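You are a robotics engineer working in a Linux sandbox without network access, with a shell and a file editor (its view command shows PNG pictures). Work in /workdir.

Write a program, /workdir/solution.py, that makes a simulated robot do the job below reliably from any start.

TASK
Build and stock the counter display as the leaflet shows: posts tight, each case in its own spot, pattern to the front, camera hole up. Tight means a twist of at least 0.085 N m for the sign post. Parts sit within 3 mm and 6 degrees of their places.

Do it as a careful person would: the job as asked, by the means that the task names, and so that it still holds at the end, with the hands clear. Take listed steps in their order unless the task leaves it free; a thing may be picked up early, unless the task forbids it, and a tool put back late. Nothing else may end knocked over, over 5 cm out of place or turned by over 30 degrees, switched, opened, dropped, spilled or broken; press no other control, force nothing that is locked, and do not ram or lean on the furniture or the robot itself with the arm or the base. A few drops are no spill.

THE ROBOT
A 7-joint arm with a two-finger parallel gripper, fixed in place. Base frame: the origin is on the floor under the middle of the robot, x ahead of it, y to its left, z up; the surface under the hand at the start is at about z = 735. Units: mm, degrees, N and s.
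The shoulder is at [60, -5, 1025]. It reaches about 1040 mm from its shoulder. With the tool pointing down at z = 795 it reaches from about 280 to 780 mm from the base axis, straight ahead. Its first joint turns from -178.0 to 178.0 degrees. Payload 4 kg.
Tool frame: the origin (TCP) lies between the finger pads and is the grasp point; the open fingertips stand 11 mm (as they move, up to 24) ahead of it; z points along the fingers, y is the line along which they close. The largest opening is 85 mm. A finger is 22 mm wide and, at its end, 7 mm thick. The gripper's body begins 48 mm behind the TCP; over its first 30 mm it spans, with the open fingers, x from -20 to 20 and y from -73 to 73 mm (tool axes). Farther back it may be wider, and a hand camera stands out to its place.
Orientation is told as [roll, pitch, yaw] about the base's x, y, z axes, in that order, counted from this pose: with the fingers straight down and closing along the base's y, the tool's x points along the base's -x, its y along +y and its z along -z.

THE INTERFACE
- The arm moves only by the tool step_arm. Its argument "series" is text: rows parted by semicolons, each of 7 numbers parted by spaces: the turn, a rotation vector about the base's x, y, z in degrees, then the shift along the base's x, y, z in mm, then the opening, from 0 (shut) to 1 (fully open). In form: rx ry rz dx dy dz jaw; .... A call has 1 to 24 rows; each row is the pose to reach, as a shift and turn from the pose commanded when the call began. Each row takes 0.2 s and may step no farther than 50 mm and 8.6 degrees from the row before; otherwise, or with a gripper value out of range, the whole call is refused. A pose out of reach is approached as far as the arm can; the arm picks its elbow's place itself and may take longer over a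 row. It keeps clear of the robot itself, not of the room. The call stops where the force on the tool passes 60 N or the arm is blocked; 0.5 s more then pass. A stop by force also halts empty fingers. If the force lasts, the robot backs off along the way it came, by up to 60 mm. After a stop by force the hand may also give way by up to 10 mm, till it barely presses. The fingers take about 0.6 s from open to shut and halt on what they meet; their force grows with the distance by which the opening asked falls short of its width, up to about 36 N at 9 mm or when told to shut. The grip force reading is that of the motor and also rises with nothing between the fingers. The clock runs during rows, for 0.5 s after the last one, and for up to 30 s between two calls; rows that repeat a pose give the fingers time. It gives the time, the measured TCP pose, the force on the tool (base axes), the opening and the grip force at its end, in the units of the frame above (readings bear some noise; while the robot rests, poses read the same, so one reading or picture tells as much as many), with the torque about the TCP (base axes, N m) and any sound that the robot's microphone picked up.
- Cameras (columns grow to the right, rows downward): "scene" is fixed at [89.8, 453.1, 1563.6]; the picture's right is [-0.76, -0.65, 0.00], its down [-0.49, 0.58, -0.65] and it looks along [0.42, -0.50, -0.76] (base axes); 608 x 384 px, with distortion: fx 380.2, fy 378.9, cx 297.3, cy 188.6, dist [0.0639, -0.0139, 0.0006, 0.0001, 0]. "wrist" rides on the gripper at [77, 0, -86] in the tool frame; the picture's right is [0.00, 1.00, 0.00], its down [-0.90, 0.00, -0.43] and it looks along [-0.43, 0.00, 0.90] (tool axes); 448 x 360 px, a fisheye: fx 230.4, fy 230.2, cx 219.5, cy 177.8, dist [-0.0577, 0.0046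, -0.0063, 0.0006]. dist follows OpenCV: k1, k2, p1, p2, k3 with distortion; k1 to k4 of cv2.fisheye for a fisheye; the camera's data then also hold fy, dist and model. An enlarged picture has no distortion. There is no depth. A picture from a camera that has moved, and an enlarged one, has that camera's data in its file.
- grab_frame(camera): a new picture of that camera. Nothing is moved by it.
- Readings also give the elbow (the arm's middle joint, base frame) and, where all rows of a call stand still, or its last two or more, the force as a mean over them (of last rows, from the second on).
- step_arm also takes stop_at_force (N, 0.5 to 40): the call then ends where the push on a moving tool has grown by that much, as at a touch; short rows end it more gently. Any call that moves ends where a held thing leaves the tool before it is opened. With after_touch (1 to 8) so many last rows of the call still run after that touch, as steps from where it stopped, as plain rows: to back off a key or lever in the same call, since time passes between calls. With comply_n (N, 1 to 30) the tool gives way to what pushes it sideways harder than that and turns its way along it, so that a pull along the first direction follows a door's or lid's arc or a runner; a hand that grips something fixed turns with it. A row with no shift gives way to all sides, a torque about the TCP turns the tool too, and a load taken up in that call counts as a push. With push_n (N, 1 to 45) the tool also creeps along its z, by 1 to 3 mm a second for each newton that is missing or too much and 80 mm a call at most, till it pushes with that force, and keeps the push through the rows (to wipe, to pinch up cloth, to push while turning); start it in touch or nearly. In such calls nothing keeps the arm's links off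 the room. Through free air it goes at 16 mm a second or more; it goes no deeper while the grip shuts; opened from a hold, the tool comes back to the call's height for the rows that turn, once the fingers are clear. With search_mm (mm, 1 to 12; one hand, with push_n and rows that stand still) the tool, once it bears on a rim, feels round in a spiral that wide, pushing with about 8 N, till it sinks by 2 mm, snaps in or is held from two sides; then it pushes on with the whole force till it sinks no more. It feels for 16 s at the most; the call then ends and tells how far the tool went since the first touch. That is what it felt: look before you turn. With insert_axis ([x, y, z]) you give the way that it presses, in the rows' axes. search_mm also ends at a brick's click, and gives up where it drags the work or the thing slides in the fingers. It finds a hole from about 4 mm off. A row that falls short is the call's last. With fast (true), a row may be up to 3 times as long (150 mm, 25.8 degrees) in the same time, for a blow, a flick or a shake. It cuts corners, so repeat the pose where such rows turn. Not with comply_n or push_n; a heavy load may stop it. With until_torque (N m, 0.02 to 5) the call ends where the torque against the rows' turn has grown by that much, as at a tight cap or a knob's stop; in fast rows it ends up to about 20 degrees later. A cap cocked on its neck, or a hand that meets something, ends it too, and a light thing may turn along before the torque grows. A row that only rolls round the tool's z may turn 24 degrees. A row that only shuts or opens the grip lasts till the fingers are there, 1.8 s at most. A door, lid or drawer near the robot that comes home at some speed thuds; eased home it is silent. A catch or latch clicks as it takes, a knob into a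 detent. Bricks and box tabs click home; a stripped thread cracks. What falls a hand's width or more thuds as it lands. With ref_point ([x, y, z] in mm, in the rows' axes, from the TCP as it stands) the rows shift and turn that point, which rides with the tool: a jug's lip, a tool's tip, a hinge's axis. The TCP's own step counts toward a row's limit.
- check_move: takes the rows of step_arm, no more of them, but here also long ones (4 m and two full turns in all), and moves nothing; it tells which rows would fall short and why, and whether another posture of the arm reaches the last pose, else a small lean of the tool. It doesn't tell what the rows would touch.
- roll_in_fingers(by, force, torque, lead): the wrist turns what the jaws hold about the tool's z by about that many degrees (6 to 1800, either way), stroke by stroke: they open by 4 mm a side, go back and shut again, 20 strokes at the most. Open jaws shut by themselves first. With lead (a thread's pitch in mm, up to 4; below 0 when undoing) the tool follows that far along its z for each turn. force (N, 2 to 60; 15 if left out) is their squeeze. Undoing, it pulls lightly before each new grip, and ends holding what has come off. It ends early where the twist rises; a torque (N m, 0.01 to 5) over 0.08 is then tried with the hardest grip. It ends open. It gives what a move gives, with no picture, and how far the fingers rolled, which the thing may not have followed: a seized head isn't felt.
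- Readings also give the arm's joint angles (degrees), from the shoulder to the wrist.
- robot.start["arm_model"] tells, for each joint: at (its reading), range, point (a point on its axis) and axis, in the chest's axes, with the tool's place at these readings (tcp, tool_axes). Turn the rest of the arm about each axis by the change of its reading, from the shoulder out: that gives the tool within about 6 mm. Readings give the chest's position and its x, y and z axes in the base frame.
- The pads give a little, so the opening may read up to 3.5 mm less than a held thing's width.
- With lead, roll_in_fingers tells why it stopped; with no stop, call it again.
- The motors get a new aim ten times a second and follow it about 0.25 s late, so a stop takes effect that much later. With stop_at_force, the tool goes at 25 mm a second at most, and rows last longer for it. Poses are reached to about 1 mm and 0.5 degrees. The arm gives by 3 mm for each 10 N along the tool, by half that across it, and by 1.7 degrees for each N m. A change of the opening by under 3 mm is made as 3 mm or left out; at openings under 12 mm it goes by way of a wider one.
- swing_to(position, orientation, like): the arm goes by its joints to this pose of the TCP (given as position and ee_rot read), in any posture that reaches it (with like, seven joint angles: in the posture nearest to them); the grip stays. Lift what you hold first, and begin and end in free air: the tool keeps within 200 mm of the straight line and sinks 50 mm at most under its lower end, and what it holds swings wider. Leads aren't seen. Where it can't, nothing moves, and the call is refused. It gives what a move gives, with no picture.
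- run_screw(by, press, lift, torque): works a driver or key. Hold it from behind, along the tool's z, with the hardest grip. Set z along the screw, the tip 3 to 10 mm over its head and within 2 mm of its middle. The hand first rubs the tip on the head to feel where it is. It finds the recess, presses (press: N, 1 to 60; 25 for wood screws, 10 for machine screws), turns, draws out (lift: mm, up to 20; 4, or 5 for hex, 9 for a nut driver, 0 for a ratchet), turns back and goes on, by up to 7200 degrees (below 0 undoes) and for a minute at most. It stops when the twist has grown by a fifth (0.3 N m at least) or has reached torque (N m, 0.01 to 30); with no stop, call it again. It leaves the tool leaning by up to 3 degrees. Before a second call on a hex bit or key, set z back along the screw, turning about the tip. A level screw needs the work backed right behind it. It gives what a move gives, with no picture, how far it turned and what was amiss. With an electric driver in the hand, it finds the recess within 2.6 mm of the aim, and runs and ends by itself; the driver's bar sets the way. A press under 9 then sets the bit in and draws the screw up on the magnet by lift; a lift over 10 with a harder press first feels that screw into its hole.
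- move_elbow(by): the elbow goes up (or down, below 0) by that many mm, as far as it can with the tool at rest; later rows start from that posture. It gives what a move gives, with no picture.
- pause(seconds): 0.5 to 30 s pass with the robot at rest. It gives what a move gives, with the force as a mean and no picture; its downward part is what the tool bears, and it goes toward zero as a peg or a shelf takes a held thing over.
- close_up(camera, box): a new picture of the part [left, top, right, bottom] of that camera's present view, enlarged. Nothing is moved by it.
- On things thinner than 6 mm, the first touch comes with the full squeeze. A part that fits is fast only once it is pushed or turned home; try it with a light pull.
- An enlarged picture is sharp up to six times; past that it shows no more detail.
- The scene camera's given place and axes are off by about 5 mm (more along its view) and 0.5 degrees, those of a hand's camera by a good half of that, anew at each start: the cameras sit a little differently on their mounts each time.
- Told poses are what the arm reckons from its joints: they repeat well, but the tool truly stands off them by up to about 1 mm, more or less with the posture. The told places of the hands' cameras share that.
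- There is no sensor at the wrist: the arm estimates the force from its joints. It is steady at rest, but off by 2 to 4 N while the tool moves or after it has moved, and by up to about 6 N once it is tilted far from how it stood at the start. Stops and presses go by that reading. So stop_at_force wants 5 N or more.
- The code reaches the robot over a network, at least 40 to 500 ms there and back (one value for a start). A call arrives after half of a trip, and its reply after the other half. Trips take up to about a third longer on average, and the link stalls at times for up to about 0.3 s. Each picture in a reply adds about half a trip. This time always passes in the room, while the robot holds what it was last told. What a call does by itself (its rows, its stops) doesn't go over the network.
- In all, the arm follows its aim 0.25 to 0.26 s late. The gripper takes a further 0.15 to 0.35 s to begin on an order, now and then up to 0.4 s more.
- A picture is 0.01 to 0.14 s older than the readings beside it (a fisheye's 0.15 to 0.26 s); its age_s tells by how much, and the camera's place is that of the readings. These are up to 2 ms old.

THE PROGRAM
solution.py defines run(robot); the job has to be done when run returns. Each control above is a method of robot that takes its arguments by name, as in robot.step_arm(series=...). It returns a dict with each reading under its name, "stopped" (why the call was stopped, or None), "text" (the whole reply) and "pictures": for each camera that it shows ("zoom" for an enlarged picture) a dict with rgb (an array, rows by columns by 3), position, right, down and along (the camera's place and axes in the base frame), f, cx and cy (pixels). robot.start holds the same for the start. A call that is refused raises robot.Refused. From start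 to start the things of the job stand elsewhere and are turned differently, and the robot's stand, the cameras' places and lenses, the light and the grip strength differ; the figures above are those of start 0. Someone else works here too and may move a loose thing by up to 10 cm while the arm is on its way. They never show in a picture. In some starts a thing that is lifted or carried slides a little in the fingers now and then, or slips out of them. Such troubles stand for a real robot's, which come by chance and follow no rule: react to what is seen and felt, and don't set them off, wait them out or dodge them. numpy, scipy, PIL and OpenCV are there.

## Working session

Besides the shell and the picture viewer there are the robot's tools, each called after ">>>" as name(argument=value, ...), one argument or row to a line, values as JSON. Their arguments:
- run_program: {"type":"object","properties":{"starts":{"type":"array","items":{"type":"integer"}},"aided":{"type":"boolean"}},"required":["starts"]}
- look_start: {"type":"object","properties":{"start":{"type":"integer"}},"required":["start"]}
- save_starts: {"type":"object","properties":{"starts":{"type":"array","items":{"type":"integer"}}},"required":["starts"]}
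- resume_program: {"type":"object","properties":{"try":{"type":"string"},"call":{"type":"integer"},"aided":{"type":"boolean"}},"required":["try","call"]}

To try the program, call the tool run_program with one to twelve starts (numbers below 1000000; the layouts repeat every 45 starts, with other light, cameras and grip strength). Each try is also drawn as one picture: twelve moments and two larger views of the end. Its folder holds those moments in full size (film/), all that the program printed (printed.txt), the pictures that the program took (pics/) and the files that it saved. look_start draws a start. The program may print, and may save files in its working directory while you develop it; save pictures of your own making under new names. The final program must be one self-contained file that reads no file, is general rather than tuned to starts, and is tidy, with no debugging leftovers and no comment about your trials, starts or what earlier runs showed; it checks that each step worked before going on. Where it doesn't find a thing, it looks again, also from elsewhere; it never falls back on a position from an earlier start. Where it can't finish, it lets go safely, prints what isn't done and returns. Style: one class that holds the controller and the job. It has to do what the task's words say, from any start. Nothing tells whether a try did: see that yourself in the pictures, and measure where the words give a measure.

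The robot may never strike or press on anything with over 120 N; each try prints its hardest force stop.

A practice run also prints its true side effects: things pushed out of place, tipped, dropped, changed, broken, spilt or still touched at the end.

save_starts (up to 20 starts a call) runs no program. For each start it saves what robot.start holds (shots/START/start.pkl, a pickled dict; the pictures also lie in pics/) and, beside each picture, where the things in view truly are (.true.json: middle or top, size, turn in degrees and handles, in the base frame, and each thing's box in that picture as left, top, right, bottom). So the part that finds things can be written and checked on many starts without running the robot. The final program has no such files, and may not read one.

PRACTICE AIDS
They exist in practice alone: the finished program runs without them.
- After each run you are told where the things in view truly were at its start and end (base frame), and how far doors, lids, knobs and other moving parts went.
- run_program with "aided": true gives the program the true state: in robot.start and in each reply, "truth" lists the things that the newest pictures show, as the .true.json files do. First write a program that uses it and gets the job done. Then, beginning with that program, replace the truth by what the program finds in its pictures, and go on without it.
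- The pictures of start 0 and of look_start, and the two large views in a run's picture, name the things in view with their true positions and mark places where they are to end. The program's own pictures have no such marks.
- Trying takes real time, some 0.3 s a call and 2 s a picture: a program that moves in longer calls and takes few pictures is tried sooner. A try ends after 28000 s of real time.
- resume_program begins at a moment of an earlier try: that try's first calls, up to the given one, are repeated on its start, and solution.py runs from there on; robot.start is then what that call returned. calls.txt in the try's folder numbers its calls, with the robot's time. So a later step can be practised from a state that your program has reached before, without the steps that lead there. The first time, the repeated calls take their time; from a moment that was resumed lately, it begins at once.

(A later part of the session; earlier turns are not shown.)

```bash
cd /workdir/dev/src; cat c_vision.py d_job.py e_class.py
```

```text
# ---------------------------------------------------------------- pictures

def project(view, points):
    local = apply(inv(view.camera), points)
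    off = np.hypot(local[..., 0], local[..., 1]) + 1e-9
    if view.dist is None:
        scale = 1 / np.maximum(local[..., 2], 1e-3)
    else:
        slant = np.arctan2(off, local[..., 2])
        bent = np.minimum(slant, 1.2) ** 2
        scale = slant * np.polyval(np.r_[view.dist[::-1], 1], bent) / off
    return view.centre + view.focal * local[..., :2] * scale[..., None]


def inside(view, pixels, margin=3):
    return ((pixels > margin) & (pixels < np.array(view.image.shape[1::-1]) - 1 - margin)).all(-1)


def sample(image, pixels):
    return cv2.remap(image, np.clip(pixels, -9, 999).astype(np.float32), None, cv2.INTER_CUBIC,
                     borderMode=cv2.BORDER_REPLICATE)


def tinted(colours, name):
    red, green, blue = np.moveaxis(np.log(np.maximum(colours, 0) + 8), -1, 0)
    r0, r1, b0, b1 = TINTS[name]
    lit = np.max([red - 0.5, green, blue - 0.5], 0) > 3.4
    return (r0 < red - green) & (red - green < r1) & (b0 < blue - green) & (blue - green < b1) & lit


def favour(view, colour):
    """How much an edge counts at each pixel: most beside the colour that is looked for."""
    if colour not in view.maps:
        wanted = cv2.morphologyEx(tinted(view.image, colour).astype(np.float32), cv2.MORPH_OPEN, np.ones((2, 2)))
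        view.maps[colour] = 0.25 + 0.75 * cv2.dilate(wanted, np.ones((7, 7)))
    return view.maps[colour]


def plan_view(view, level, middle, reach, cell):
    """The picture as it would lie on a level plane, and where it covers that plane."""
    ticks = np.arange(-round(reach / cell), round(reach / cell) + 1) * cell
    x, y = np.meshgrid(middle[0] + ticks, middle[1] + ticks)
    pixels = project(view, np.dstack([x, y, np.full_like(x, level)]))
    return sample(view.image, pixels), inside(view, pixels, 1)


def spot(view, face, colour, foot, middle, reach, count):
    """Likely poses of an upright part, from the colour and the four sides of its top face."""
    cell = float(np.clip(face[1] / 8, 1.3, 3.0))
    image, covered = plan_view(view, foot + face[2], middle, reach + face[0], cell)
    image = cv2.GaussianBlur(image, (0, 0), 0.7)
    slopes = [cv2.Sobel(np.log(np.maximum(image, 0) + 25), -1, *d) / 8 for d in ((1, 0), (0, 1))]
    layers = np.dstack([dot(slopes[0], slopes[0]), dot(slopes[1], slopes[1]), dot(*slopes), tinted(image, colour)])
    layers = (layers * covered[..., None]).astype(np.float32)
    size, mid = len(layers), len(layers) // 2
    long, short = round(face[0] / cell), round(face[1] / cell)
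    peaks = []
    for yaw in np.arange(0, 180, np.clip(130 / long, 2.5, 6)):
        back = cv2.getRotationMatrix2D((mid, mid), float(yaw), 1.0)
        xx, yy, xy, tint = cv2.split(cv2.warpAffine(layers, back, (size, size)))
        c, s = back[0, :2]
        along = np.sqrt(np.abs(c * c * xx + s * s * yy + 2 * c * s * xy))
        across = np.sqrt(np.abs(xx + yy - along ** 2))
        sides = []
        for own, other, axis, offset, span in ((along, across, 1, long, (1, 2 * short - 1)),
                                               (across, along, 0, short, (2 * long - 1, 1))):
            edge = np.maximum(own - 1.5 * other, 0)
            edge = cv2.blur(cv2.dilate(edge / (edge + 0.03), np.ones((3, 3))), span)
            sides += [np.roll(edge, offset * side, axis) for side in SIDES]
        score = (np.prod(np.array(sides) + 0.1, 0) ** 0.25 - 0.1) * cv2.blur(tint, (2 * long - 1, 2 * short - 1))
        for row, column in np.argwhere((score == cv2.dilate(score, np.ones((7, 7)))) & (score > 0.22)):
            place = back[:, :2].T @ (column - mid, row - mid) * cell
            peaks.append((score[row, column], *(place + middle[:2]), yaw))
    found = []
    for _, x, y, yaw in sorted(peaks, reverse=True):
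        if len(found) < count and all(norm(other[:2, 3] - (x, y)) > face[1] + 3 for other in found):
            found.append(pose((x, y, foot), yaw * UP))
    return found


def edge_profiles(view, points, tangents, reach, colour):
    """Edge strength in the picture across each model edge, and the way in which a point's pixel moves."""
    pixels = project(view, points)
    along = unit(project(view, points + 0.05 * tangents) - pixels)
    across = along[:, ::-1] * (1, -1)
    slope = np.stack([dot(project(view, points + 0.05 * axis) - pixels, across) / 0.05 for axis in np.eye(3)], 1)
    ticks = np.arange(-2 * reach - 3, 2 * reach + 4) / 2
    line = pixels[:, None] + ticks[:, None] * across[:, None]
    colours = np.mean([sample(view.image, line + k * along[:, None]) for k in (-2, -0.7, 0.7, 2)], 0)
    strength = norm(colours[:, 4:] - colours[:, :-4], axis=2) / 2
    left, mid, right = strength[:, :-2], strength[:, 1:-1], strength[:, 2:]
    peak = (mid >= left) & (mid > right) & (mid > 1.8) & inside(view, line[:, 3:-3], 1)
    offsets = ticks[3:-3] + 0.25 * (left - right) / np.minimum(left - 2 * mid + right, -1e-6)
    return peak * mid * sample(favour(view, colour), line[:, 3:-3]) ** 2, offsets, slope


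def nearest_edges(view, points, tangents, gate, colour):
    """For each model point: how far off (mm) the picture's edge lies, which way, and how surely."""
    scale = view.focal[0] / norm(points - view.camera[:3, 3], axis=1)
    gates = np.maximum(gate * scale, 1.3)
    peaks, offsets, slope = edge_profiles(view, points, tangents, int(gates.max() * 1.5) + 1, colour)
    votes = np.sqrt(peaks) * np.exp(-(offsets / gates[:, None]) ** 2) * (np.abs(offsets) < 1.5 * gates[:, None])
    best = np.arange(len(points)), votes.argmax(1)
    gain = norm(slope, axis=1)
    trust = (votes[best] > 0) * peaks[best] / (peaks[best] + 3) / (0.12 ** 2 + (0.3 / gain) ** 2)
    return offsets[best] / gain, slope / gain[:, None], trust, gates / gain


def leverage(frame, points, directions):
    """How far the points move along their directions for each shift and turn of a frame."""
    local = directions @ frame[:3, :3]
    return np.c_[local, np.radians(np.cross(apply(inv(frame), points), local))]


def rarity(rows, weights):
    """What each point counts for by how few others tell what it tells."""
    rare = weights * dot(rows @ inv(rows.T @ (rows * weights[:, None]) + 0.01 * np.eye(rows.shape[1])), rows)
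    return rare / rare.sum()


def importance(rows, weights):
    """What each point counts for: half by its length of edge, half by its rarity."""
    return (weights / weights.sum() + rarity(rows, weights)) / 2


def robust_step(rows, offsets, trust, gates, lines, so_far, spread):
    """The least-squares step that brings the edges together, heedless of stray matches.

    Light on a bevel shifts a whole edge, so the points of one line are allowed a common error.
    """
    step, prior = np.zeros(len(spread)), 1 / np.array(spread, float) ** 2
    table, owner = np.c_[rows, offsets], np.eye(lines.max() + 1)[lines]
    for power in (1, 1, 2, 2):
        weights = trust / (1 + (2.5 * (rows @ step - offsets) / gates) ** 2) ** power
        weighted = table * weights[:, None]
        common = owner.T @ weighted
        sums = table.T @ weighted - common.T @ (common / (weights @ owner + BEVEL ** -2)[:, None])
        step = np.linalg.solve(sums[:-1, :-1] + np.diag(prior), sums[:-1, -1] - prior * so_far)
    return step


def edge_maps(view, radius, colour):
    """For each of eight directions, the strongest edge of that direction within a radius of each pixel."""
    if 0 not in view.maps:
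        dx, dy = (cv2.Sobel(view.image, -1, *d) / 8 for d in ((1, 0), (0, 1)))
        xx, yy, xy = dot(dx, dx), dot(dy, dy), dot(dx, dy)
        turns = np.arange(8, dtype=np.float32)[:, None, None] * np.float32(np.pi / 4)
        across = np.sqrt(np.abs((xx + yy - (xx - yy) * np.cos(turns)) / 2 - xy * np.sin(turns)))
        strength = np.maximum(across - np.roll(across, 4, 0) - 0.5, 0)
        view.maps[0] = strength / (strength + 5)
    if (radius, colour) not in view.maps:
        square = np.ones((2 * (radius // 2) + 1,) * 2)
        view.maps[radius, colour] = np.array([cv2.GaussianBlur(cv2.dilate(layer, square), (0, 0), radius / 2)
                                              for layer in view.maps[0] * favour(view, colour)])
    return view.maps[radius, colour]


def edge_score(view, points, tangents, frame, spread, colour):
    """A function that tells how well each of many moves, in units of the spread, puts the points on edges."""
    points, tangents = points[::len(points) // 350 + 1], tangents[::len(points) // 350 + 1]
    pixels = project(view, points)
    along = unit(project(view, points + 0.05 * tangents) - pixels)
    layers = np.rint(np.arctan2(along[:, 1], along[:, 0]) * 8 / np.pi).astype(int) % 8
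    motion = np.array([project(view, apply(frame @ pose(step[:3], step[3:]) @ inv(frame), points)) - pixels
                       for step in np.diag(spread) / 10]) * 10
    scale = np.sqrt((motion ** 2).sum(axis=(0, 2)).mean())
    counts = importance(dot(motion, along[:, ::-1] * (1, -1)).T, np.full(len(points), 0.01 / len(points)))

    def score(tries, width):
        maps = edge_maps(view, 2 ** int(np.clip(np.log2(0.4 * width * scale), 0, 4)), colour)
        at = np.clip(np.rint(pixels + np.tensordot(tries, motion, 1)), 0, np.array(maps.shape[:0:-1]) - 1).astype(int)
        return maps[layers, at[..., 1], at[..., 0]] @ counts

    return score


def wide_step(scores):
    """The move that scores best, out of many tried in ever narrower clouds."""
    chance, best = np.random.default_rng(0), np.zeros((1, 6))
    for width in (1.3, 0.6, 0.3, 0.15, 0.07):
        tries = np.vstack([best, best[chance.integers(len(best), size=1500)] + width * chance.normal(size=(1500, 6))])
        merit = np.mean([score(tries, width) for score in scores], 0) - 0.003 * dot(tries, tries)
        best = tries[np.argsort(-merit)[:int(200 * width)]]
    return best[0]


# ---------------------------------------------------------------- the job

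def handling(depth, entry, shallower=(0,), turns=(0, 180), yaws=(0, 180), offsets=(0,), leans=(0,), cants=(0,),
             shorts=(0.4,), pick_cants=(0,), squeeze=12.0, play=9.0, bias=0.0, dip=0.0, wobble=0.4,
             aside=0.0, sag=18.0):
    """How a kind of part may be held and set down.

    depth, shallower: how far the fingertips reach below its top, and how much less will do.
    entry: how far above its seat it meets its pins or slot.
    turns: the ways round in which it fits. yaws, offsets, leans: of the hand on the part.
    cants, shorts: how far it may be tipped, and how far above its seat it may be, when it is let go.
    play: how far short of that it may stop and still be safe in its seat.
    bias: how far behind the middle of its slot it enters best. dip: how far the end under the camera leads.
    wobble: how far it may tip or twist between the pads. aside: how far in front of its seat it is first measured.
    sag: the room that is kept under it on its way, in case it slides.
    """
    return SimpleNamespace(**locals())


def both_ways(*values):
    return (0, *values, *(-value for value in values))


HANDLING = {
    'post': handling(36, 14, shallower=(0, -70, -130), turns=range(0, 360, 15), yaws=range(0, 360, 30),
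                     leans=(*both_ways(6, 12, 18), -45)),
    'riser': handling(20, 7, yaws=(0, 90, 180, 270), leans=(*both_ways(10, 20), -45)),
    'shelf': handling(8.3, 7, shallower=(0, 3), offsets=both_ways(12, 24, 50, 80), leans=both_ways(6),
                      pick_cants=both_ways(3, 6), play=2.0),
    'holder': handling(20, 7, shallower=(0, 7), offsets=both_ways(12, 24), leans=both_ways(7, 14, 22),
                       cants=both_ways(4, 8, 10, 12)),
    'sign': handling(22, 22, turns=(0,), leans=both_ways(8, 16), aside=22.0, sag=4.0),
    'case': handling(22, 18, turns=(0,), offsets=(33,), leans=both_ways(7, 14, 21), cants=both_ways(2, 3.5, 5, 6),
                     shorts=(1, 5), play=3.5, bias=-0.4, dip=4.5, wobble=2.0, aside=28.0, sag=24.0),
    'card': handling(16, SLOT_DEPTH, turns=(0,), yaws=(90, 270), leans=both_ways(17, 22, 28, 36, 44),
                     cants=both_ways(3, 6), shorts=(1.5,), squeeze=2.0, sag=8.0),
}


def leaflet():
    """The leaflet's steps: kind, colour, seat on the plinth, and the earlier steps whose parts carry it."""
    steps = []

    def entry(kind, colour, place, on=(), yaw=0):
        return SimpleNamespace(kind=kind, colour=colour, seat=pose(place, yaw * UP), on=list(on),
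                               part=None, done=kind == 'slot', tries=TRIES, turned=0.0)

    def add(*facts, **more):
        steps.append(entry(*facts, **more))
        return steps[-1]

    deck = RISER_TOP + SHELF_TOP
    posts = [add('post', None, (POST_X * side, POST_ROW, 0)) for side in SIDES]
    risers = [add('riser', 'white', (RISER_X * side, BACK_ROW, 0), yaw=90) for side in SIDES]
    shelf = add('shelf', 'wood', (0, BACK_ROW, RISER_TOP), risers)
    back = [add('holder', 'purple', (x, BACK_ROW, deck), [shelf]) for x in COLUMNS]
    front = [add('holder', 'purple', (x, FRONT_ROW, 0)) for x in COLUMNS]
    add('sign', 'purple', (0, POST_ROW, SHOULDER), posts)
    for holder, colour in zip(back + front, CASE_COLOURS):
        add('case', colour, holder.seat[:3, 3] + HOLDER_FLOOR * UP, [holder])
    for side, colour in zip(SIDES, ('yellow', 'red')):
        slot = entry('slot', None, (CARD_X * side, CARD_ROW, 0))
        add('card', colour, slot.seat[:3, 3] - SLOT_DEPTH * UP, [slot])
    return steps


CASE_COLOURS = ('teal', 'orange', 'yellow', 'white', 'blue', 'green')
# What the tray holds, on its own pins and in its own slots.
TRAY = [('post', None, pose((-80, 60, 0))), ('post', None, pose((-20, 60, 0))),
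        ('sign', 'purple', pose((60, 0, 0), -90 * UP)),
        ('card', 'yellow', pose((-55, -75, -SLOT_DEPTH))), ('card', 'red', pose((-55, -25, -SLOT_DEPTH)))]
RACK = [('case', None, pose((0, y, -15))) for y in RACK_ROWS]
LOOSE = {'shelf': ('wood', 1), 'riser': ('white', 2), 'holder': ('purple', 6)}
# How far a part may be off from where it is expected: shifts and turns in its own frame.
SPREADS = {'post': (1, 1, 0.7, 0.7, 0.7, 0.01), 'sign': (1.5, 1.5, 1, 1.5, 0.2, 1), 'card': (1.5, 1.5, 1, 4, 0.2, 1),
           'case': (1.5, 1.5, 0.8, 2, 0.1, 1), 'riser': (2, 2, 2, 2, 2, 2), 'shelf': (2, 2, 1.5, 0.3, 0.5, 1),
           'holder': (2.5, 2.5, 3, 2.5, 2.5, 2)}
STAND_SPREAD, SEATED = (1.5, 1.5, 0.5, 0.03, 0.03, 0.5), (1, 1, 0.4, 0.05, 0.05, 0.7)
# For a fallen part: how widely a round searches, what share of edges fits by chance, and how many poses it keeps.
FALLEN_ROUNDS = ((1.0, 0.5, 8), (0.7, 0.55, 3), (0.3, 0.65, 1))
PATCHES = [*product((300, 0, -300), [-120], [0]), *product((-300, 0, 300), [160], [0])]
TRIES = 7
LET_GO = 7.0
PITCH, TIGHT = 1.25, 0.125
NUDGES = [(0, 0), (0, 0), (0, 0.8), (0, -0.8), (1.2, 0), (-1.2, 0), (0, 1.6), (0, -1.6), (2.5, 0), (-2.5, 0)]
PARKING = range(-240, 241, 60), (-140, -180)
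# How far a held part may have slid down and swung, the likeliest first.
< truncated lines 274-391 >
...ntimeError(f'a move was stopped: {stop}')

    def rise_to(self, level):
        if self.tool[2, 3] < level - 10:
            self.move(raised(self.tool, level - self.tool[2, 3]), 25.0)

    def trim(self, goal):
        """Comes down to a pose, always by the same run-up, until the lag of the joints is allowed for."""
        point = (0, 0, 0) if self.held is None else self.grip[:3, 3]
        aside = unit(np.cross(UP, goal[:3, 3] - self.shoulder))
        run_up = np.outer((1.5, 1.5, 0, 0, 0, 0, 0, 0), aside) + np.outer((8, 8, 7, 5, 3, 1.5, 0, 0), UP)
        self.move(raised(goal, 8))
        for repeat in range(9):
            yaw = turn_of(goal @ inv(self.tool))[2]
            askew = self.held is not None and abs(yaw) > 0.08 + 0.03 * repeat
            turns = np.outer(yaw + np.array((1, 1, 0.5, 0, 0, 0, 0, 0)), UP) * askew
            miss = apply(goal, point) - self.tool[:3, 3] - (pose(turn=turns[-1]) @ self.tool)[:3, :3] @ point
            if repeat and not askew and norm(miss[:2]) < 0.3 + 0.025 * repeat:
                break
            stop = self.send(miss + run_up, turns)
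            if stop or (repeat > 2 and norm(miss) > 6):
                raise RuntimeError(f'a move was stopped: {stop or "the arm falls short"}')

    def sink(self, goal, pace, force):
        """Goes down to a pose, or until a touch, with no turn. Tells how far above it the tool stays."""
        point = (0, 0, 0) if self.held is None else self.grip[:3, 3]
        way = apply(goal, point) - apply(self.tool, point)
        shares = np.r_[np.linspace(0, 1, min(int(norm(way) / pace), 21) + 2)[1:], 1]
        self.send(np.outer(shares, way), np.zeros((len(shares), 3)), stop_at_force=force)
        return (self.tool - goal)[2, 3]

    def set_jaws(self, opening):
        self.opening = float(np.clip(opening, 0, FULL_OPENING))
        self.send(np.zeros((2, 3)), np.zeros((2, 3)))

    # ------------------------------------------------------------ routes

    def obstacles(self, *but):
        boxes = [moved(part.pose, part.shape.boxes) for part in self.parts
                 if not any(part is other for other in but)]
        return np.concatenate([self.keep_out, *boxes])

    def load(self):
        """The boxes that ride on the tool: the hand, and what it holds, also as that would hang after a slide."""
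        hand = hand_boxes(self.reading['grip_width'])
        if self.held is None:
            return hand
        sagged = self.grip @ pose(-HANDLING[self.held.kind].sag * (self.tool @ self.grip)[2, :3])
        return np.concatenate([hand, *moved(np.array([self.grip, sagged]), self.held.shape.boxes)])

    def waypoints(self, start, goal):
        """The two ends, points over them and nearer to the arm, and points before the display."""
        points = [start, goal]
        places = [] if self.plinth is None else apply(self.plinth.pose, list(product((-260, 0, 260), (-130, -200), [0])))
        places = [np.r_[place[:2], max(start[2], goal[2]) + rise] for place in places for rise in (0, 60, 160)]
        for end, rise, pull in product((start, goal), (0, 25, 50, 90, 140, 200, 270, 350), (0, 80)):
            places.append(end[:3] + rise * UP + pull * unit((self.shoulder - end[:3]) * (1, 1, 0)))
        points += [np.r_[place, (start + share * (goal - start))[3:]] for place in places for share in (0, 0.5, 1)]
        points = np.array(points)
        return points[np.sort(np.unique(points.round(1), axis=0, return_index=True)[1])]

    def best_route(self, start, goal):
        """The corners of the cheapest free way, or None. A leg is checked only once a way wants to use it."""
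        load, obstacles = self.load(), self.obstacles(self.held)
        ends = tool_pose([start, goal])
        end_gaps = clearance(ends, load, obstacles)
        least_gap = min(4.0, end_gaps.min() - 0.5)
        most_strain = max(1.0, self.posture(ends)[1].max() + 0.05)

        def tolls(coords):
            tools = tool_pose(coords)
            gaps, strain = clearance(tools, load, obstacles), self.posture(tools)[1]
            allowed = (gaps >= least_gap) & (strain <= most_strain)
            return np.where(allowed, 0.15 * (25 - gaps) ** 2 + 300 * np.maximum(-gaps, 0) + 15 * strain ** 2, np.inf)

        points = self.waypoints(start, goal)
        points = points[np.isfinite(tolls(points))]
        lengths = norm((points[:, None] - points) * (1, 1, 1, 3, 3, 1), axis=2)
        costs = 25 + lengths * (1.1 + np.add.outer(*[tolls(points)] * 2) / 40)
        checked, best, best_cost = set(), None, np.inf
        for turn in range(1500 if end_gaps[1] > -3 else 0):
            totals, before = dijkstra(costs, indices=1, return_predecessors=True)
            if totals[0] >= best_cost or (best is not None and turn > 80):
                break
            way = [0]
            while way[-1] != 1:
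                way.append(before[way[-1]])
            for a, b in {tuple(sorted(leg)) for leg in zip(way, way[1:])} - checked:
                toll = tolls(np.linspace(points[a], points[b], int(lengths[a, b] / 10) + 2)).sum()
                costs[a, b] = costs[b, a] = 25 + lengths[a, b] + toll
                checked.add((a, b))
            if costs[way[:-1], way[1:]].sum() < best_cost - 1e-6:
                best, best_cost = points[way], costs[way[:-1], way[1:]].sum() - 1e-6
        return best

    def travel(self, goal):
        """Goes to a pose by a route that keeps the hand and what it holds clear of the bench."""
        start, goal = self.here(), self.unwound(goal)
        if norm(goal - start) < 0.3:
            return
        way = self.best_route(start, goal)
        if way is None:
            raise RuntimeError('there is no free route')
        for corner in way[1:]:
            stop = self.follow(coordinates(self.tool, start[5]), corner, 30.0 if self.held is None else 18.0)
            if stop:
                raise RuntimeError(f'the way was stopped: {stop}')
            start = corner
            if abs(self.reading['joint angles'][2]) > 30 and abs(self.reading['joint angles'][6]) < 140:
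                self.command('move_elbow', by=150)

    def raise_elbow(self, slack=75):
        """If the arm has strayed from the posture that the planning assumes, takes it up well above the bench."""
        level = SURVEY_LEVEL + self.tool[2, 3] - lowest(self.tool, self.load()[[0, -1]])
        bearing = float(self.bearing(self.tool[:3, 3]))
        for aside, reach, roll in product((0, 20, -20), (400, 450), (0, 60, -60, 120, -120)):
            joints = self.reading['joint angles']
            if joints[1] > 0 and abs(joints[2]) < slack and abs(joints[4]) < 130:
                return
            self.rise_to(level)
            place = apply(pose(self.shoulder, (bearing + aside) * UP), (reach, 0, level - self.shoulder[2]))
            yaw = (bearing + aside + roll) % 360 - 180
            with suppress(RuntimeError):
                self.command('swing_to', position=place.tolist(), orientation=[0.0, 0.0, yaw],
                             like=self.posture(tool_pose((*place, 0, 0, yaw)))[0].tolist())

    # ------------------------------------------------------------ looking

    def as_view(self, picture):
        left, _, right = np.linalg.svd(np.c_[picture['right'], picture['down'], picture['along']])
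        told = pose(picture['position'])
        told[:3, :3] = left @ right
        return SimpleNamespace(
            tool=self.tool, told=told, camera=told @ self.mount_error, centre=np.array([picture['cx'], picture['cy']]),
            focal=np.array([picture['f'], picture.get('fy', picture['f'])]),
            dist=np.array(picture['dist']) if picture.get('model') == 'fisheye' else None,
            image=cv2.GaussianBlur(np.asarray(picture['rgb'], np.float32), (0, 0), 0.7), maps={},
            hand=moved(self.tool, hand_boxes(self.reading['grip_width'])))

    def wide_view(self):
        return self.as_view(self.robot.grab_frame(camera='wrist')['pictures']['wrist'])

    def close_view(self, points, margin=10):
        """A close-up that takes in the points."""
        self.lens.camera = self.tool @ self.mount @ self.mount_error
        pixels = project(self.lens, points)
        size = np.array(self.lens.image.shape[1::-1])
        half = np.clip(np.ptp(np.clip(pixels, 0, size), axis=0).max() / 2 + margin, 38, 125)
        middle = np.clip((pixels.min(0) + pixels.max(0)) / 2, half + 1, size - half - 1)
        frame = np.r_[middle - half, middle + half].astype(int).tolist()
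        return self.as_view(self.robot.close_up(camera='wrist', box=frame)['pictures']['zoom'])

    def vantage(self, point, distance, used=(), level=0.0, subject=None):
        """A free pose nearby from which the camera looks down on a point, away from the used poses."""
        eye_in_tool, obstacles = self.mount[:3, 3], self.obstacles(self.held)
        options = []
        for yaw, lean, stretch in product(range(0, 360, 30), LOOK_LEANS, (1, 1.2, 1.5, 1.9)):
            tool = tool_pose((0, 0, 0, *lean, yaw))
            sight = pose(turn=(0, -10, 0))[:3, 2] * distance * stretch
            tool[:3, 3] = point - tool[:3, :3] @ (eye_in_tool + sight)
            options.append((tool, 0.6 * norm(lean) + 40 * (stretch - 1)))
        tools, costs = map(np.array, zip(*options))
        joints, strain = self.posture(tools)
        eyes = (tools @ self.mount)[:, :3, 3]
        costs += 0.08 * np.abs(joints[:, 6] - self.reading['joint angles'][6]) + 0.3 * angle(eyes - point, UP)
        costs += 30 * strain ** 2 + 1e3 * (strain > 0.8) + 1e3 * (tools[:, 2, 3] < level)
        costs += 1e3 * (clearance(tools, self.load(), obstacles) < 20)
        costs += 60 * hidden(eyes, point + 5 * UP, self.obstacles(self.held, subject), 4.0)
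        for other in used:
            costs += np.maximum(30 - angle(eyes - point, (other @ self.mount)[:3, 3] - point), 0) * 3
        if costs.min() >= 1e3:
            raise RuntimeError('there is no place to look from')
        return tools[costs.argmin()]

    def outline(self, view, members, change):
        """Points, tangents, weights and line numbers of the members' edges that the view shows."""
        eye, found, strangers = view.camera[:3, 3], [], self.obstacles(*members)[1:]
        for number, part in enumerate(members):
            frame, edges = change @ part.pose, part.shape.edges
            sight = unit(apply(inv(frame), eye) - edges[:, 0])
            one, other, fold = dot(sight, edges[:, 2]), dot(sight, edges[:, 3]), dot(edges[:, 2], edges[:, 3])
            rim = (one > part.shape.graze) ^ (other > part.shape.graze)
            facing = np.where((fold < 0.8) | (fold > 0.99999), np.maximum(one, other) > GRAZE, rim)
            edges, lines = edges[facing], part.shape.lines[facing] * len(members) + number
            points = apply(frame, edges[:, 0])
            shown = inside(view, project(view, points), 5) & ~hidden(points, eye, view.hand, 1.0)
            shown &= ~hidden(points, eye, moved(frame, part.shape.boxes), -0.2, True)
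            others = [moved(change @ other.pose, other.shape.boxes) for other in members if other is not part]
            shown &= ~hidden(points, eye, np.concatenate([strangers, *others]), -0.7)
            found.append(np.c_[points, edges[:, 1] @ frame[:3, :3].T, 0 * lines + part.shape.step / 15, lines][shown])
        found = np.vstack(found)
        stride = len(found) // 700 + 1
        return found[::stride, :3], found[::stride, 3:6], found[::stride, 6] * stride, found[::stride, 7]

    def fit(self, views, members, spread, about=None, search=True):
        """The move that lays the members' edges on the views, and the share of the edges that it found.

        The edges of a held part count by what they tell of a slide between the pads. Edges that seldom have the
        part's colour beside them are those of something else.
        """
        frame = members[0].pose if about is None else about
        spread, total = np.array(spread, float), np.zeros(6)
        colour = members[0].colour if len(members) == 1 and members[0].colour != 'wood' else None
        back = inv(frame)
        outlines = [(view, *self.outline(view, members, np.eye(4))[:2]) for view in views if search]
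        scores = [edge_score(*outline, frame, spread, colour) for outline in outlines if len(outline[1]) > 12]
        if scores:
            total = wide_step(scores) * spread
        change = frame @ pose(total[:3], total[3:]) @ back
        outlines = [(view, inv(change), *self.outline(view, members, change)) for view in views]
        outlines = [outline for outline in outlines if len(outline[2]) > 12]
        if not outlines:
            return np.eye(4), 0.0
        lines = np.concatenate([outline[5] * len(outlines) + k for k, outline in enumerate(outlines)])
        lines = np.unique(lines, return_inverse=True)[1]
        for gate in (1.6, 1.0, 0.7, 0.5, 0.5):
            matches = []
            for view, undo, points, tangents, weights, _ in outlines:
                points, tangents = apply(change @ undo, points), tangents @ (change @ undo)[:3, :3].T
                offsets, directions, trust, gates = nearest_edges(view, points, tangents, gate, colour)
                matches.append((leverage(change @ frame, points, directions), offsets, trust * weights, gates))
            rows, offsets, trust, gates = map(np.concatenate, zip(*matches))
            total += robust_step(rows, offsets, trust, gates, lines, total, spread)
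            change = frame @ pose(total[:3], total[3:]) @ back
        weights = np.concatenate([outline[4] for outline in outlines])
        counts = rarity(rows[:, ::2], weights) if members[0] is self.held else importance(rows, weights)
        coloured = np.concatenate([sample(favour(view, colour), project(view, apply(change @ undo, points))[None])[0]
                                   for view, undo, points, *_ in outlines]) > 0.6
        found = (trust > 0) & (np.abs(offsets) < 0.8 * gates)
        return change, float(counts @ found * min(1.0, 0.2 + 2 * np.average(coloured, weights=weights)))

    def family(self, part):
        """The part and all that it carries."""
        return [part] + [member for other in self.parts if other.carrier is part for member in self.family(other)]

    def shift(self, part, change):
        for member in self.family(part):
            member.pose = change @ member.pose

    def measure(self, part, views, *spreads, least=GOOD_FIT, search=True):
        """Brings a part's pose up to date if the views show it, searching ever wider while the fit is poor."""
        change, share = np.eye(4), -1.0
        for spread in spreads:
            if share < CLEAR_FIT:
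                wider = self.fit(views, [part], spread, search=search)
                change, share = wider if wider[1] > share + 0.06 else (change, share)
        if share >= least:
            self.shift(part, change)
        return share >= least
```

```bash
cd /workdir/dev/src; cat f_1find.py f_2plan.py
```

```text
    # ------------------------------------------------------------ finding things

    @staticmethod
    def new_part(kind, colour, place, carrier=None):
        return SimpleNamespace(kind=kind, colour=colour, shape=SHAPES[kind], pose=place, carrier=carrier,
                               share=0.0, lost=False, parked=0)

    def new_stand(self, kind, place, contents):
        """The tray or the rack, and after it the parts that stand in it."""
        stand = self.new_part(kind, 'wood', place)
        return [stand] + [self.new_part(name, colour, place @ spot_, stand) for name, colour, spot_ in contents]

    def forget(self, part):
        self.parts = [other for other in self.parts if other is not part]

    def loose(self, kind):
        """The parts of a kind that stand upright by themselves."""
        return [part for part in self.parts if part.kind == kind and part.carrier is None and part.pose[2, 2] > 0.995
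                and part is not self.held and not part.lost]

    def surest(self, view, options, spread=(3, 3, 3, 0.7, 0.7, 2.5)):
        """Of several guesses, each a list of parts, the one that fits the view best, moved to fit."""
        for members in options:
            change, share = self.fit([view], members, spread)
            for part in members:
                part.pose, part.share = change @ part.pose, share
        best = max(options, key=lambda members: members[0].share, default=None)
        return best if best and best[0].share >= SURE_FIT else None

    def find_plinth(self, view, middle, reach):
        guesses = spot(view, SHAPES['plinth'].face, 'wood', self.deck, middle, reach, 3)
        best = self.surest(view, [[self.new_part('plinth', 'wood', guess @ pose(turn=turn * UP))]
                                  for guess in guesses for turn in (0, 180)])
        return best and best[0]

    def find_tray(self, view, middle, reach):
        guesses = spot(view, SHAPES['tray'].face, 'wood', self.deck - 2, middle, reach, 2)
        best = self.surest(view, [self.new_stand('tray', guess @ pose(turn=turn * UP), TRAY)
                                  for guess in guesses if norm((guess - self.plinth.pose)[:2, 3]) > 170
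                                  for turn in (0, 90, 180, 270)])
        if best:
            self.tray = best[0]
            self.parts += best
            self.shift(self.tray, levelled(self.tray.pose, self.deck - 2) @ inv(self.tray.pose))
            leaflet_stand = box((-170, 0, 0), (230, 40, 305))[None]
            self.keep_out += list(moved(self.tray.pose @ pose((0, 150, -22), (-25, 0, 0)), leaflet_stand))

    def find_rack(self, view, middle, reach):
        """Finds the rack by one of its cases, trying that case in each slot."""
        for colour in ('teal', 'green', 'blue', 'yellow', 'orange'):
            for guess in spot(view, SHAPES['case'].face, colour, MAT + 6, middle, reach, 1):
                if guess[:3, 1] @ self.plinth.pose[:3, 1] < 0:
                    guess = guess @ pose(turn=180 * UP)
                options = [self.new_stand('rack', guess @ inv(slot), RACK) for _, _, slot in RACK]
                self.surest(view, options, (5, 5, 3, 0.4, 0.4, 2.5))
                for members in sorted(options, key=lambda members: -members[0].share):
                    if members[0].share >= SURE_FIT and self.name_cases(view, members[1:]):
                        self.rack = members[0]
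                        self.parts += members
                        return

    @staticmethod
    def name_cases(view, cases):
        """Names the cases by the colours of their tops. Tells whether each colour was there."""
        top = np.array(list(product(np.linspace(-30, 30, 13), (-3, 0, 3), [148])))
        colours = sample(view.image, np.array([project(view, apply(case.pose, top)) for case in cases]))
        votes = np.array([tinted(colours, name).mean(1) for name in CASE_COLOURS])
        names, columns = linear_sum_assignment(-votes)
        for name, column in zip(CASE_COLOURS, columns):
            cases[column].colour = name
        return votes[names, columns].min() > 0.3

    @staticmethod
    def settle(part):
        """Stands a loose part level on the mat or the bench, if it is nearly so. A lying post gets its x up."""
        if part.kind == 'post' and abs(part.pose[2, 2]) < 0.9:
            part.pose = part.pose @ pose(turn=np.degrees(np.arctan2(part.pose[2, 1], part.pose[2, 0])) * UP)
        height = part.pose[2, 3]
        level = MAT if height > (MAT + BENCH) / 2 else BENCH
        if part.kind in LOOSE and angle(part.pose[:3, 2], UP) < 1.5 and abs(height - level) < 3:
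            part.pose = levelled(part.pose, np.clip(height, level - 1.8, level + 1.2), part.shape.face[2])

    def find_loose(self, view, middle, reach, kinds=LOOSE):
        """Follows the loose parts round a place, forgets those that are gone and takes note of new ones."""
        for kind in kinds:
            for part in self.loose(kind):
                if norm(part.pose[:2, 3] - middle[:2]) < reach:
                    shown = len(self.outline(view, [part], np.eye(4))[0])
                    if shown > 60 and not self.measure(part, [view], SPREADS[kind], least=SURE_FIT):
                        self.forget(part)
                    self.settle(part)
        for kind in kinds:
            colour, count = LOOSE[kind]
            missing = count - sum(part.kind == kind for part in self.parts)
            guesses = spot(view, SHAPES[kind].face, colour, MAT, middle, reach, count + 3) if missing > 0 else []
            fresh = [[self.new_part(kind, colour, guess)] for guess in guesses]
            self.surest(view, fresh, SPREADS[kind] + np.array((1, 1, 0, 0, 0, 1)))
            for part, in sorted(fresh, key=lambda members: -members[0].share):
                free = clearance(part.pose[None], part.shape.boxes, self.obstacles(self.held)[1:])[0] > -4
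                if part.share >= SURE_FIT and free and missing > 0:
                    self.settle(part)
                    self.parts.append(part)
                    missing -= 1

    def calibrate(self):
        """Finds how the camera truly sits on the hand, from views of the plinth all round."""
        sights = []
        for height, roll, lean in ((270, 0, 0), (180, -95, 0), (180, 95, 0), (230, 0, 24), (230, 0, -20)):
            bearing = self.bearing(self.plinth.pose[:3, 3])
            tool = tool_pose((*(self.plinth.pose[:3, 3] + height * UP), *pose(turn=bearing * UP)[:2, 0] * lean,
                              bearing + 180 + roll))
            self.travel(tool)
            view = self.close_view(apply(self.plinth.pose, self.plinth.shape.corners))
            change, share = self.fit([view], [self.plinth], (5, 5, 5, 1.5, 1.5, 1.5))
            if share < SURE_FIT:
                return False
            points = self.outline(view, [self.plinth], change)[0][::6]
            sights.append((view, apply(inv(change @ self.plinth.pose), points), project(view, points)))

        def misses(x):
            for view, _, _ in sights:
                view.camera = view.told @ pose(x[:3], x[3:6])
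            place = self.plinth.pose @ pose(x[6:9], x[9:])
            return np.concatenate([(project(view, apply(place, points)) - pixels).ravel()
                                   for view, points, pixels in sights] + [x / (5, 5, 5, .5, .5, .5, 9, 9, 9, 2, 2, 2)])

        best = least_squares(misses, np.zeros(12))
        self.mount_error = pose(best.x[:3], best.x[3:6])
        place = self.plinth.pose @ pose(best.x[6:9], best.x[9:])
        self.deck = place[2, 3]
        self.plinth.pose = levelled(place, self.deck)
        return np.sqrt(np.mean(best.fun ** 2)) < 1.0

    def start_up(self):
        """Finds the plinth, looking round the bench if need be, and calibrates the camera on it."""
        self.rise_to(SURVEY_LEVEL + 20)
        self.raise_elbow(20)
        bearing = self.bearing(self.tool[:3, 3])
        for aside in (0, 0, 35, -35, 70, -70, 0):
            place = apply(pose(self.shoulder, (bearing + aside) * UP), (420, 0, SURVEY_LEVEL + 20 - self.shoulder[2]))
            self.travel(tool_pose((*place, 0, 0, bearing + aside + 180)))
            self.plinth = self.find_plinth(self.wide_view(), place, 450)
            if self.plinth:
                self.parts = [self.plinth]
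                self.travel(pose((self.plinth.pose - self.tool)[:3, 3] * (1, 1, 0)) @ self.tool)
                if self.calibrate():
                    for slot in (step.on[0] for step in self.steps if step.kind == 'card'):
                        slot.part = self.new_part('slot', None, self.plinth.pose @ slot.seat, self.plinth)
                        self.parts.append(slot.part)
                    return
                self.rise_to(SURVEY_LEVEL)
        raise RuntimeError('the plinth was not found')

    def find_again(self, stand):
        """Looks from well above for the plinth, the tray or the rack, which someone may have moved."""
        used = []
        for _ in range(3):
            used.append(self.vantage(stand.pose[:3, 3], 420, used, SURVEY_LEVEL - 30, stand))
            self.travel(used[-1])
            view, known = self.wide_view(), stand.pose
            for reaches in ([3], [20, 6, 3], [60, 20, 6, 3]):
                for reach in reaches:
                    change, share = self.fit([view], self.family(stand), (reach, reach, 0.1, 0.01, 0.01, reach / 5))
                    self.shift(stand, change)
                if share >= GOOD_FIT and self.measure(stand, [view], STAND_SPREAD, least=FAIR_FIT):
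                    return
                self.shift(stand, known @ inv(stand.pose))
        raise RuntimeError(f'the {stand.kind} was not found')

    def fallen_poses(self, part, views, middle, reach):
        """Guesses at a lost part: where it was, in a seat or a slot, or lying any way up on the mat or a stand."""
        guesses = [part.pose] + [self.plinth.pose @ step.seat for step in self.steps if step.kind == part.kind]
        guesses += [stand.pose @ place for stand, contents in ((self.tray, TRAY), (self.rack, RACK))
                    for kind, _, place in contents if kind == part.kind]
        for top, view, (level, tilt) in product(AXES, views, ((MAT, 0), (self.deck, 0), (self.deck + 18, 11))):
            rest = resting(part.shape, top)
            face = apply(rest, part.shape.corners).max(0)
            if part.kind == 'post':
                face, rest = (SHOULDER / 2, 7, 6 if top[0] == 1 else STEADY), pose((SHOULDER / 2, 0, 6), (0, -90, 0))
            for guess in spot(view, face, part.colour, level, middle, reach, 4) if face[2] < STEADY else ():
                guesses += [guess @ pose(turn=turn * UP) @ pose(turn=(0, tilt, 0)) @ rest for turn in (0, 180)]
        centre = part.shape.corners.mean(0)
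        known = [apply(other.pose, centre) for other in self.parts if other.kind == part.kind and other is not part]
        return [guess for guess in guesses if norm((apply(guess, centre) - middle)[:2]) < reach + 60
                and all(norm((apply(guess, centre) - place)[:2]) > 12 for place in known)]

    def find_lost(self, part):
        """Looks for a lost part from two sides, first round where it was and then patch by patch."""
        last = np.r_[apply(part.pose, part.shape.corners.mean(0))[:2], self.deck]
        size = norm(np.ptp(part.shape.corners, axis=0))
        level, used = self.deck + 40 + min(size, 260), []
        looks = [(last, 240 + size / 2), (last, 440)] + [(patch, 420) for patch in apply(self.plinth.pose, PATCHES)]
        for middle, distance in looks:
            views = []
            for _ in range(2):
                with suppress(RuntimeError):
                    used.append(self.vantage(middle, distance, used[-3:], level, part))
                    self.travel(used[-1])
                    views.append(self.close_view(middle + ring(0.55 * distance, 0), 0))
            found = self.refit(part, views, self.fallen_poses(part, views, middle, distance / 2), FALLEN_ROUNDS)
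            if found and (part.kind != 'post' or part.pose[2, 2] > 0.9 or self.find_ends(part)):
                part.carrier, part.lost, part.parked = None, False, 0
                return self.settle(part)
        raise RuntimeError('the part was not found')

    def find_ends(self, post):
        """Measures a lying post by close-ups of its ends, as its bright sides tell little. Tells if it is there."""
        used, views = [], []
        for _ in range(2):
            used.append(self.vantage(apply(post.pose, SHOULDER / 2 * UP), 240, used, subject=post))
            self.travel(used[-1])
            views += [self.close_view(apply(post.pose, ring(35, end))) for end in (10, SHOULDER + 10)]
        guesses = end_for_end(post.shape, [post.pose @ pose(along * UP) for along in both_ways(14, 28)])
        return self.refit(post, views, guesses, FALLEN_ROUNDS[1:])

    def refit(self, part, views, guesses, rounds):
        """Gives a part the pose that explains the most edges, if that fits well. Long parts seldom turn over."""
        size, middle = np.ptp(part.shape.corners, axis=0), pose(part.shape.corners.mean(0))
        spread = np.r_[np.maximum((size + size.max()) / 45, 4),
                       np.minimum(900 / np.hypot(np.roll(size, 1), np.roll(size, 2)), 12)]
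        obstacles, known, results = self.obstacles(part, self.held)[1:], part.pose, []
        has_front = len(HANDLING[part.kind].turns) == 1
        for scale, by_chance, kept in rounds:
            results = []
            for part.pose in guesses:
                change, share = self.fit(views, [part], scale * spread, about=part.pose @ middle)
                place = change @ part.pose
                sunk = clearance(place[None], part.shape.boxes, obstacles)[0] < (-4 if part.kind in (*LOOSE, 'post') else -19)
                share -= 0.5 * (sunk or apply(place, part.shape.edges[:, 0])[:, 2].min() < BENCH - 4)
                length = sum(self.outline(view, [part], change)[2].sum() for view in views)
                likely = 1 + size.max() / 3000 * place[2, 2] + 0.1 * place[:3, 0] @ known[:3, 0] * has_front
                results.append(((share - by_chance) * length * likely, share, place))
            results = sorted(results, key=lambda result: -result[0])[:kept]
            guesses = end_for_end(part.shape, [place for _, _, place in results])
        found = bool(results) and results[0][1] >= FAIR_FIT
        part.pose = results[0][2] if found else known
        return found

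    def complete(self):
        counts = [sum(part.kind == kind for part in self.parts) >= count for kind, (_, count) in LOOSE.items()]
        return all(counts) and self.tray is not None and self.rack is not None

    def survey(self, enough):
        """Looks over the bench, patch by patch and then from other sides, until enough is known."""
        used = {}
        for patch in PATCHES * 3:
            if enough():
                return True
            middle = apply(self.plinth.pose, patch)
            with suppress(RuntimeError):
                tool = self.vantage(middle, 400, used.setdefault(patch, []), SURVEY_LEVEL - 30)
                used[patch].append(tool)
                if self.tray is None:
                    self.rise_to(SURVEY_LEVEL - 10)
                self.travel(tool)
                if self.tray is None or self.rack is None:
                    view = self.wide_view()
                    if self.tray is None:
                        self.find_tray(view, middle, 260)
                    if self.rack is None:
                        self.find_rack(view, middle, 260)
                self.find_loose(self.close_view(middle + ring(200, 0), 0), middle, 220)
        return enough()

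    # ------------------------------------------------------------ choosing grips

    def seat(self, step):
        """Where a step's part belongs, following the play of the parts that carry it."""
        seat = self.plinth.pose @ step.seat
        if not step.on:
            return seat
        ends = np.outer(SIDES, (SHAPES[step.kind].face[0], 0, 0))
        carriers = step.on[0], step.on[-1]
        ends = np.array([apply(inv(seat) @ on.part.pose @ inv(on.seat) @ step.seat, end)
                         for on, end in zip(carriers, ends)])
        return seat @ pose(ends.mean(0) * (1, 1, 0), np.degrees((ends[1] - ends[0])[1] / norm(ends[1] - ends[0])) * UP)

    def difficulty(self, tools, width, *but):
        """The cost of working at each tool pose and of rising from it: near things and near the arm's limits."""
        tools = np.concatenate([raised(tools, by) for by in (0, 14, 32, 48)])
        pins = [moved(part.pose, part.shape.pins) for part in self.parts if not any(part is other for other in but)]
        obstacles = np.concatenate([self.obstacles(*but)[1:], *pins])
        gaps = clearance(tools, hand_boxes(width + LET_GO), obstacles, 12.0).reshape(4, -1).min(0)
        strain = self.posture(tools)[1].reshape(4, -1)[:3].max(0)
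        beyond = (strain > 1) | (angle(tools[:len(gaps), :3, 2], -UP) > 57)
        return 0.25 * (12 - gaps) ** 2 + 60 * np.maximum(1 - gaps, 0) + 20 * strain ** 2 + 500 * beyond

    def best_placing(self, step, part, hold, width):
        """The cost of the best way to set a part down, and the part's poses in the seat as it enters and ends."""
        rule = HANDLING[step.kind]
        turn, cant, short = np.array(list(product(rule.turns, rule.cants, rule.shorts))).T
        tipped = pose(turn=np.outer(cant, unit(np.cross(hold[:3, 1], UP))))
        lift = short + width / 2 * np.abs(np.sin(np.radians(cant)))
        aside = tipped[:, :3, 2] * (1, 1, 0) * (rule.entry - lift[:, None]) / 2
        round_ = pose(turn=np.outer(turn, UP))
        corner = pose((np.sign(hold[0, 3]) * (part.shape.face[0] - CORNER), 0, CORNER))
        tipped = tipped @ corner @ pose(turn=(0, np.sign(hold[0, 3]) * rule.dip, 0)) @ inv(corner)
        enter = round_ @ pose((0, rule.bias, rule.entry)) @ tipped
        end = round_ @ pose(np.outer(lift, UP) - aside) @ tipped
        tools = self.seat(step) @ end @ hold
        costs = self.difficulty(tools, width, part) + 0.8 * np.abs(cant) + 0.6 * short
        if step.kind == 'post':
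            costs += 0.1 * np.abs(self.posture(tools)[0][:, 6] - 40)
        best = costs.argmin()
        return costs[best], SimpleNamespace(enter=enter[best], end=end[best], round=round_[best])

    def best_parking(self, part, top, hold, width):
        """The cost of the best way to lay a part aside with one of its axes up, and the tool pose for it.

        A post is laid along the plinth, where the hand has room to lean either way.
        """
        spots = product(*PARKING, [MAT - self.deck]) if part.kind != 'post' else [(0, 0, 0)]
        spots = np.array([(*spot_, yaw) for spot_ in spots for yaw in range(0, 360, 30 if spot_[2] else 180)])
        places = self.plinth.pose @ pose(spots[:, :3], spots[:, 3:] * UP) @ resting(part.shape, top)
        costs = self.difficulty(places @ hold, width, part) + 1e3 * (lowest(places @ hold, hand_boxes(width)) < MAT)
        costs += 10 * (25 - clearance(raised(places, 25 * (part.kind == 'post')), part.shape.boxes, self.obstacles(part)[1:]))
        costs += 0.05 * norm((places - self.plinth.pose)[:, :2, 3], axis=1)
        if top[2] == 0:
            across, ahead = np.cross(top, UP), -unit(top + UP)
            again = pose(part.shape.corners.mean(0) + top * (abs(top) @ part.shape.corners[-1]) - 10 * ahead)
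            again[:3, :3] = np.c_[np.cross(across, ahead), across, ahead]
            costs += np.minimum(*[self.difficulty(places @ again @ pose(turn=turn * UP), 30, part) for turn in (0, 180)]) / 2
        return costs.min(), places[costs.argmin()] @ hold

    def reaching(self, part, holds, width):
        """The tool poses for some holds, raised to clear what the part lies on, and their costs."""
        tools, hand = part.pose @ holds, np.concatenate([hand_boxes(width), hand_boxes(width + 13)])
        lifts = np.maximum(lowest(part.pose, part.shape.boxes) + 1.7 - lowest(tools, hand), 0)
        tools = pose(np.outer(lifts, UP)) @ tools
        lever = norm((tools @ (0, 0, fingertip(width), 1))[:, :2] - apply(part.pose, part.shape.corners.mean(0))[:2], axis=1)
        costs = self.difficulty(tools, width + 4, part) + lifts + 0.08 * lever + (lever / 20) ** 2
        costs += 1e3 * ((lifts > 9) | (clearance(tools, hand_boxes(width)[12:], moved(part.pose, part.shape.boxes)) < 2))
        for miss in self.misses:
            costs += 40 * (norm((tools - miss)[:, :3] * (30, 30, 30, 1), axis=(1, 2)) < 10)
        return tools, costs + 0.004 * np.abs(self.posture(tools)[0][:, 6] - self.reading['joint angles'][6])

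    def direct_grips(self, step, part):
        """Ways to take a part straight to its seat, each with a function that tells the cost of the rest."""
        rule, face = HANDLING[part.kind], part.shape.face
        cants = np.array(rule.pick_cants, float)
        for yaw, offset, lean, less in product(rule.yaws, rule.offsets, rule.leans, rule.shallower):
            width = 2 * face[1 if yaw % 180 == 0 else 0]
            height = face[2] - rule.depth + less + 11 * abs(np.sin(np.radians(lean)))
            grasp = pose(height * UP, yaw * UP) @ DOWN @ pose((offset, 0, 0))
            wrist = pose(turn=(0, lean, 0)) @ pose(-fingertip(width) * UP)
            tools, costs = self.reaching(part, grasp @ pose(turn=np.outer(cants, AXES[0])) @ wrist, width)
            costs += 2.5 * np.abs(cants) - 0.04 * offset + 0.2 * abs(lean) + max(2 * less, -0.05 * less)
            hold = inv(part.pose) @ tools[0]
            yield SimpleNamespace(cost=costs.min(), tool=tools[costs.argmin()], hold=hold, width=width, slack=3.0,
                                  rest=partial(self.best_placing, step, part, hold, width), parks=False)

    def parking_grips(self, part):
        """Ways to move a part to a free spot, as much nearer to upright as one grip allows."""
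        points, up = part.shape.edges[:, 0], part.pose[2, :3]
        middle, size = (points.min(0) + points.max(0)) / 2, np.ptp(points, axis=0)
        turns_left = [0 if top[2] == 1 else 1 if 0 < np.abs(np.cross(top, UP)) @ size < 70 else 2 for top in AXES]
        for across in (axis for axis in AXES if abs(axis) @ size < 70 and abs(axis @ up) < 0.7):
            width, down = abs(across) @ size, -unit(up - across * (across @ up))
            grasp = pose(middle)
            grasp[:3, :3] = np.c_[np.cross(across, down), across, down]
            length, _, height = size @ np.abs(grasp[:3, :3]) / 2
            offset, depth, lean, cant = np.array(list(product(
                both_ways(0.35 * length, 0.7 * length), (min(2 * height - 8, 26), min(height, 13)),
                both_ways(15, 30, 45), both_ways(10, 20, 30)))).T
            holds = grasp @ pose(np.c_[offset, 0 * offset, depth - height], np.outer(lean, AXES[1]))
            wrist = pose(-fingertip(width) * UP)
            tools, costs = self.reaching(part, holds @ pose(turn=np.outer(cant, AXES[0])) @ wrist, width)
            costs += HARD + 0.1 * np.abs(lean) + 1.5 * np.abs(cant) + (26 - depth)
            for k, (top, left) in product(np.argsort(costs), zip(AXES, turns_left)):
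                hold = inv(part.pose) @ tools[k] @ inv(wrist) @ pose(turn=(-cant[k], 0, 0)) @ wrist
                hold = pose(across * (across @ (middle - hold[:3, 3]))) @ hold
                if hold[:3, 2] @ top < -0.55 and across @ top == 0 and abs(top) @ size < STEADY and costs[k] < 3 * HARD:
                    yield SimpleNamespace(cost=costs[k] + 60 * left, tool=tools[k], hold=hold, width=width, parks=True,
                                          slack=3 + abs(cant[k]) / 3, rest=partial(self.best_parking, part, top, hold, width))

    def best_grip(self, step, part):
        """The cheapest way to take a part: its cost, the tool pose, the hold and the width between the pads."""
        best = SimpleNamespace(cost=np.inf)
        upright = part.pose[2, 2] > 0.9
        may_park = (part.kind in LOOSE or part.kind == 'post' and not upright) and part.parked < (1 if upright else 4)
        for plans in (self.direct_grips(step, part), self.parking_grips(part) if may_park else ()):
            for plan in sorted(plans, key=lambda plan: plan.cost) if best.cost > HARD else ():
                if plan.cost < best.cost:
                    cost, plan.end = plan.rest()
                    plan.cost += cost
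                    best = plan if plan.cost < best.cost else best
        return best
```

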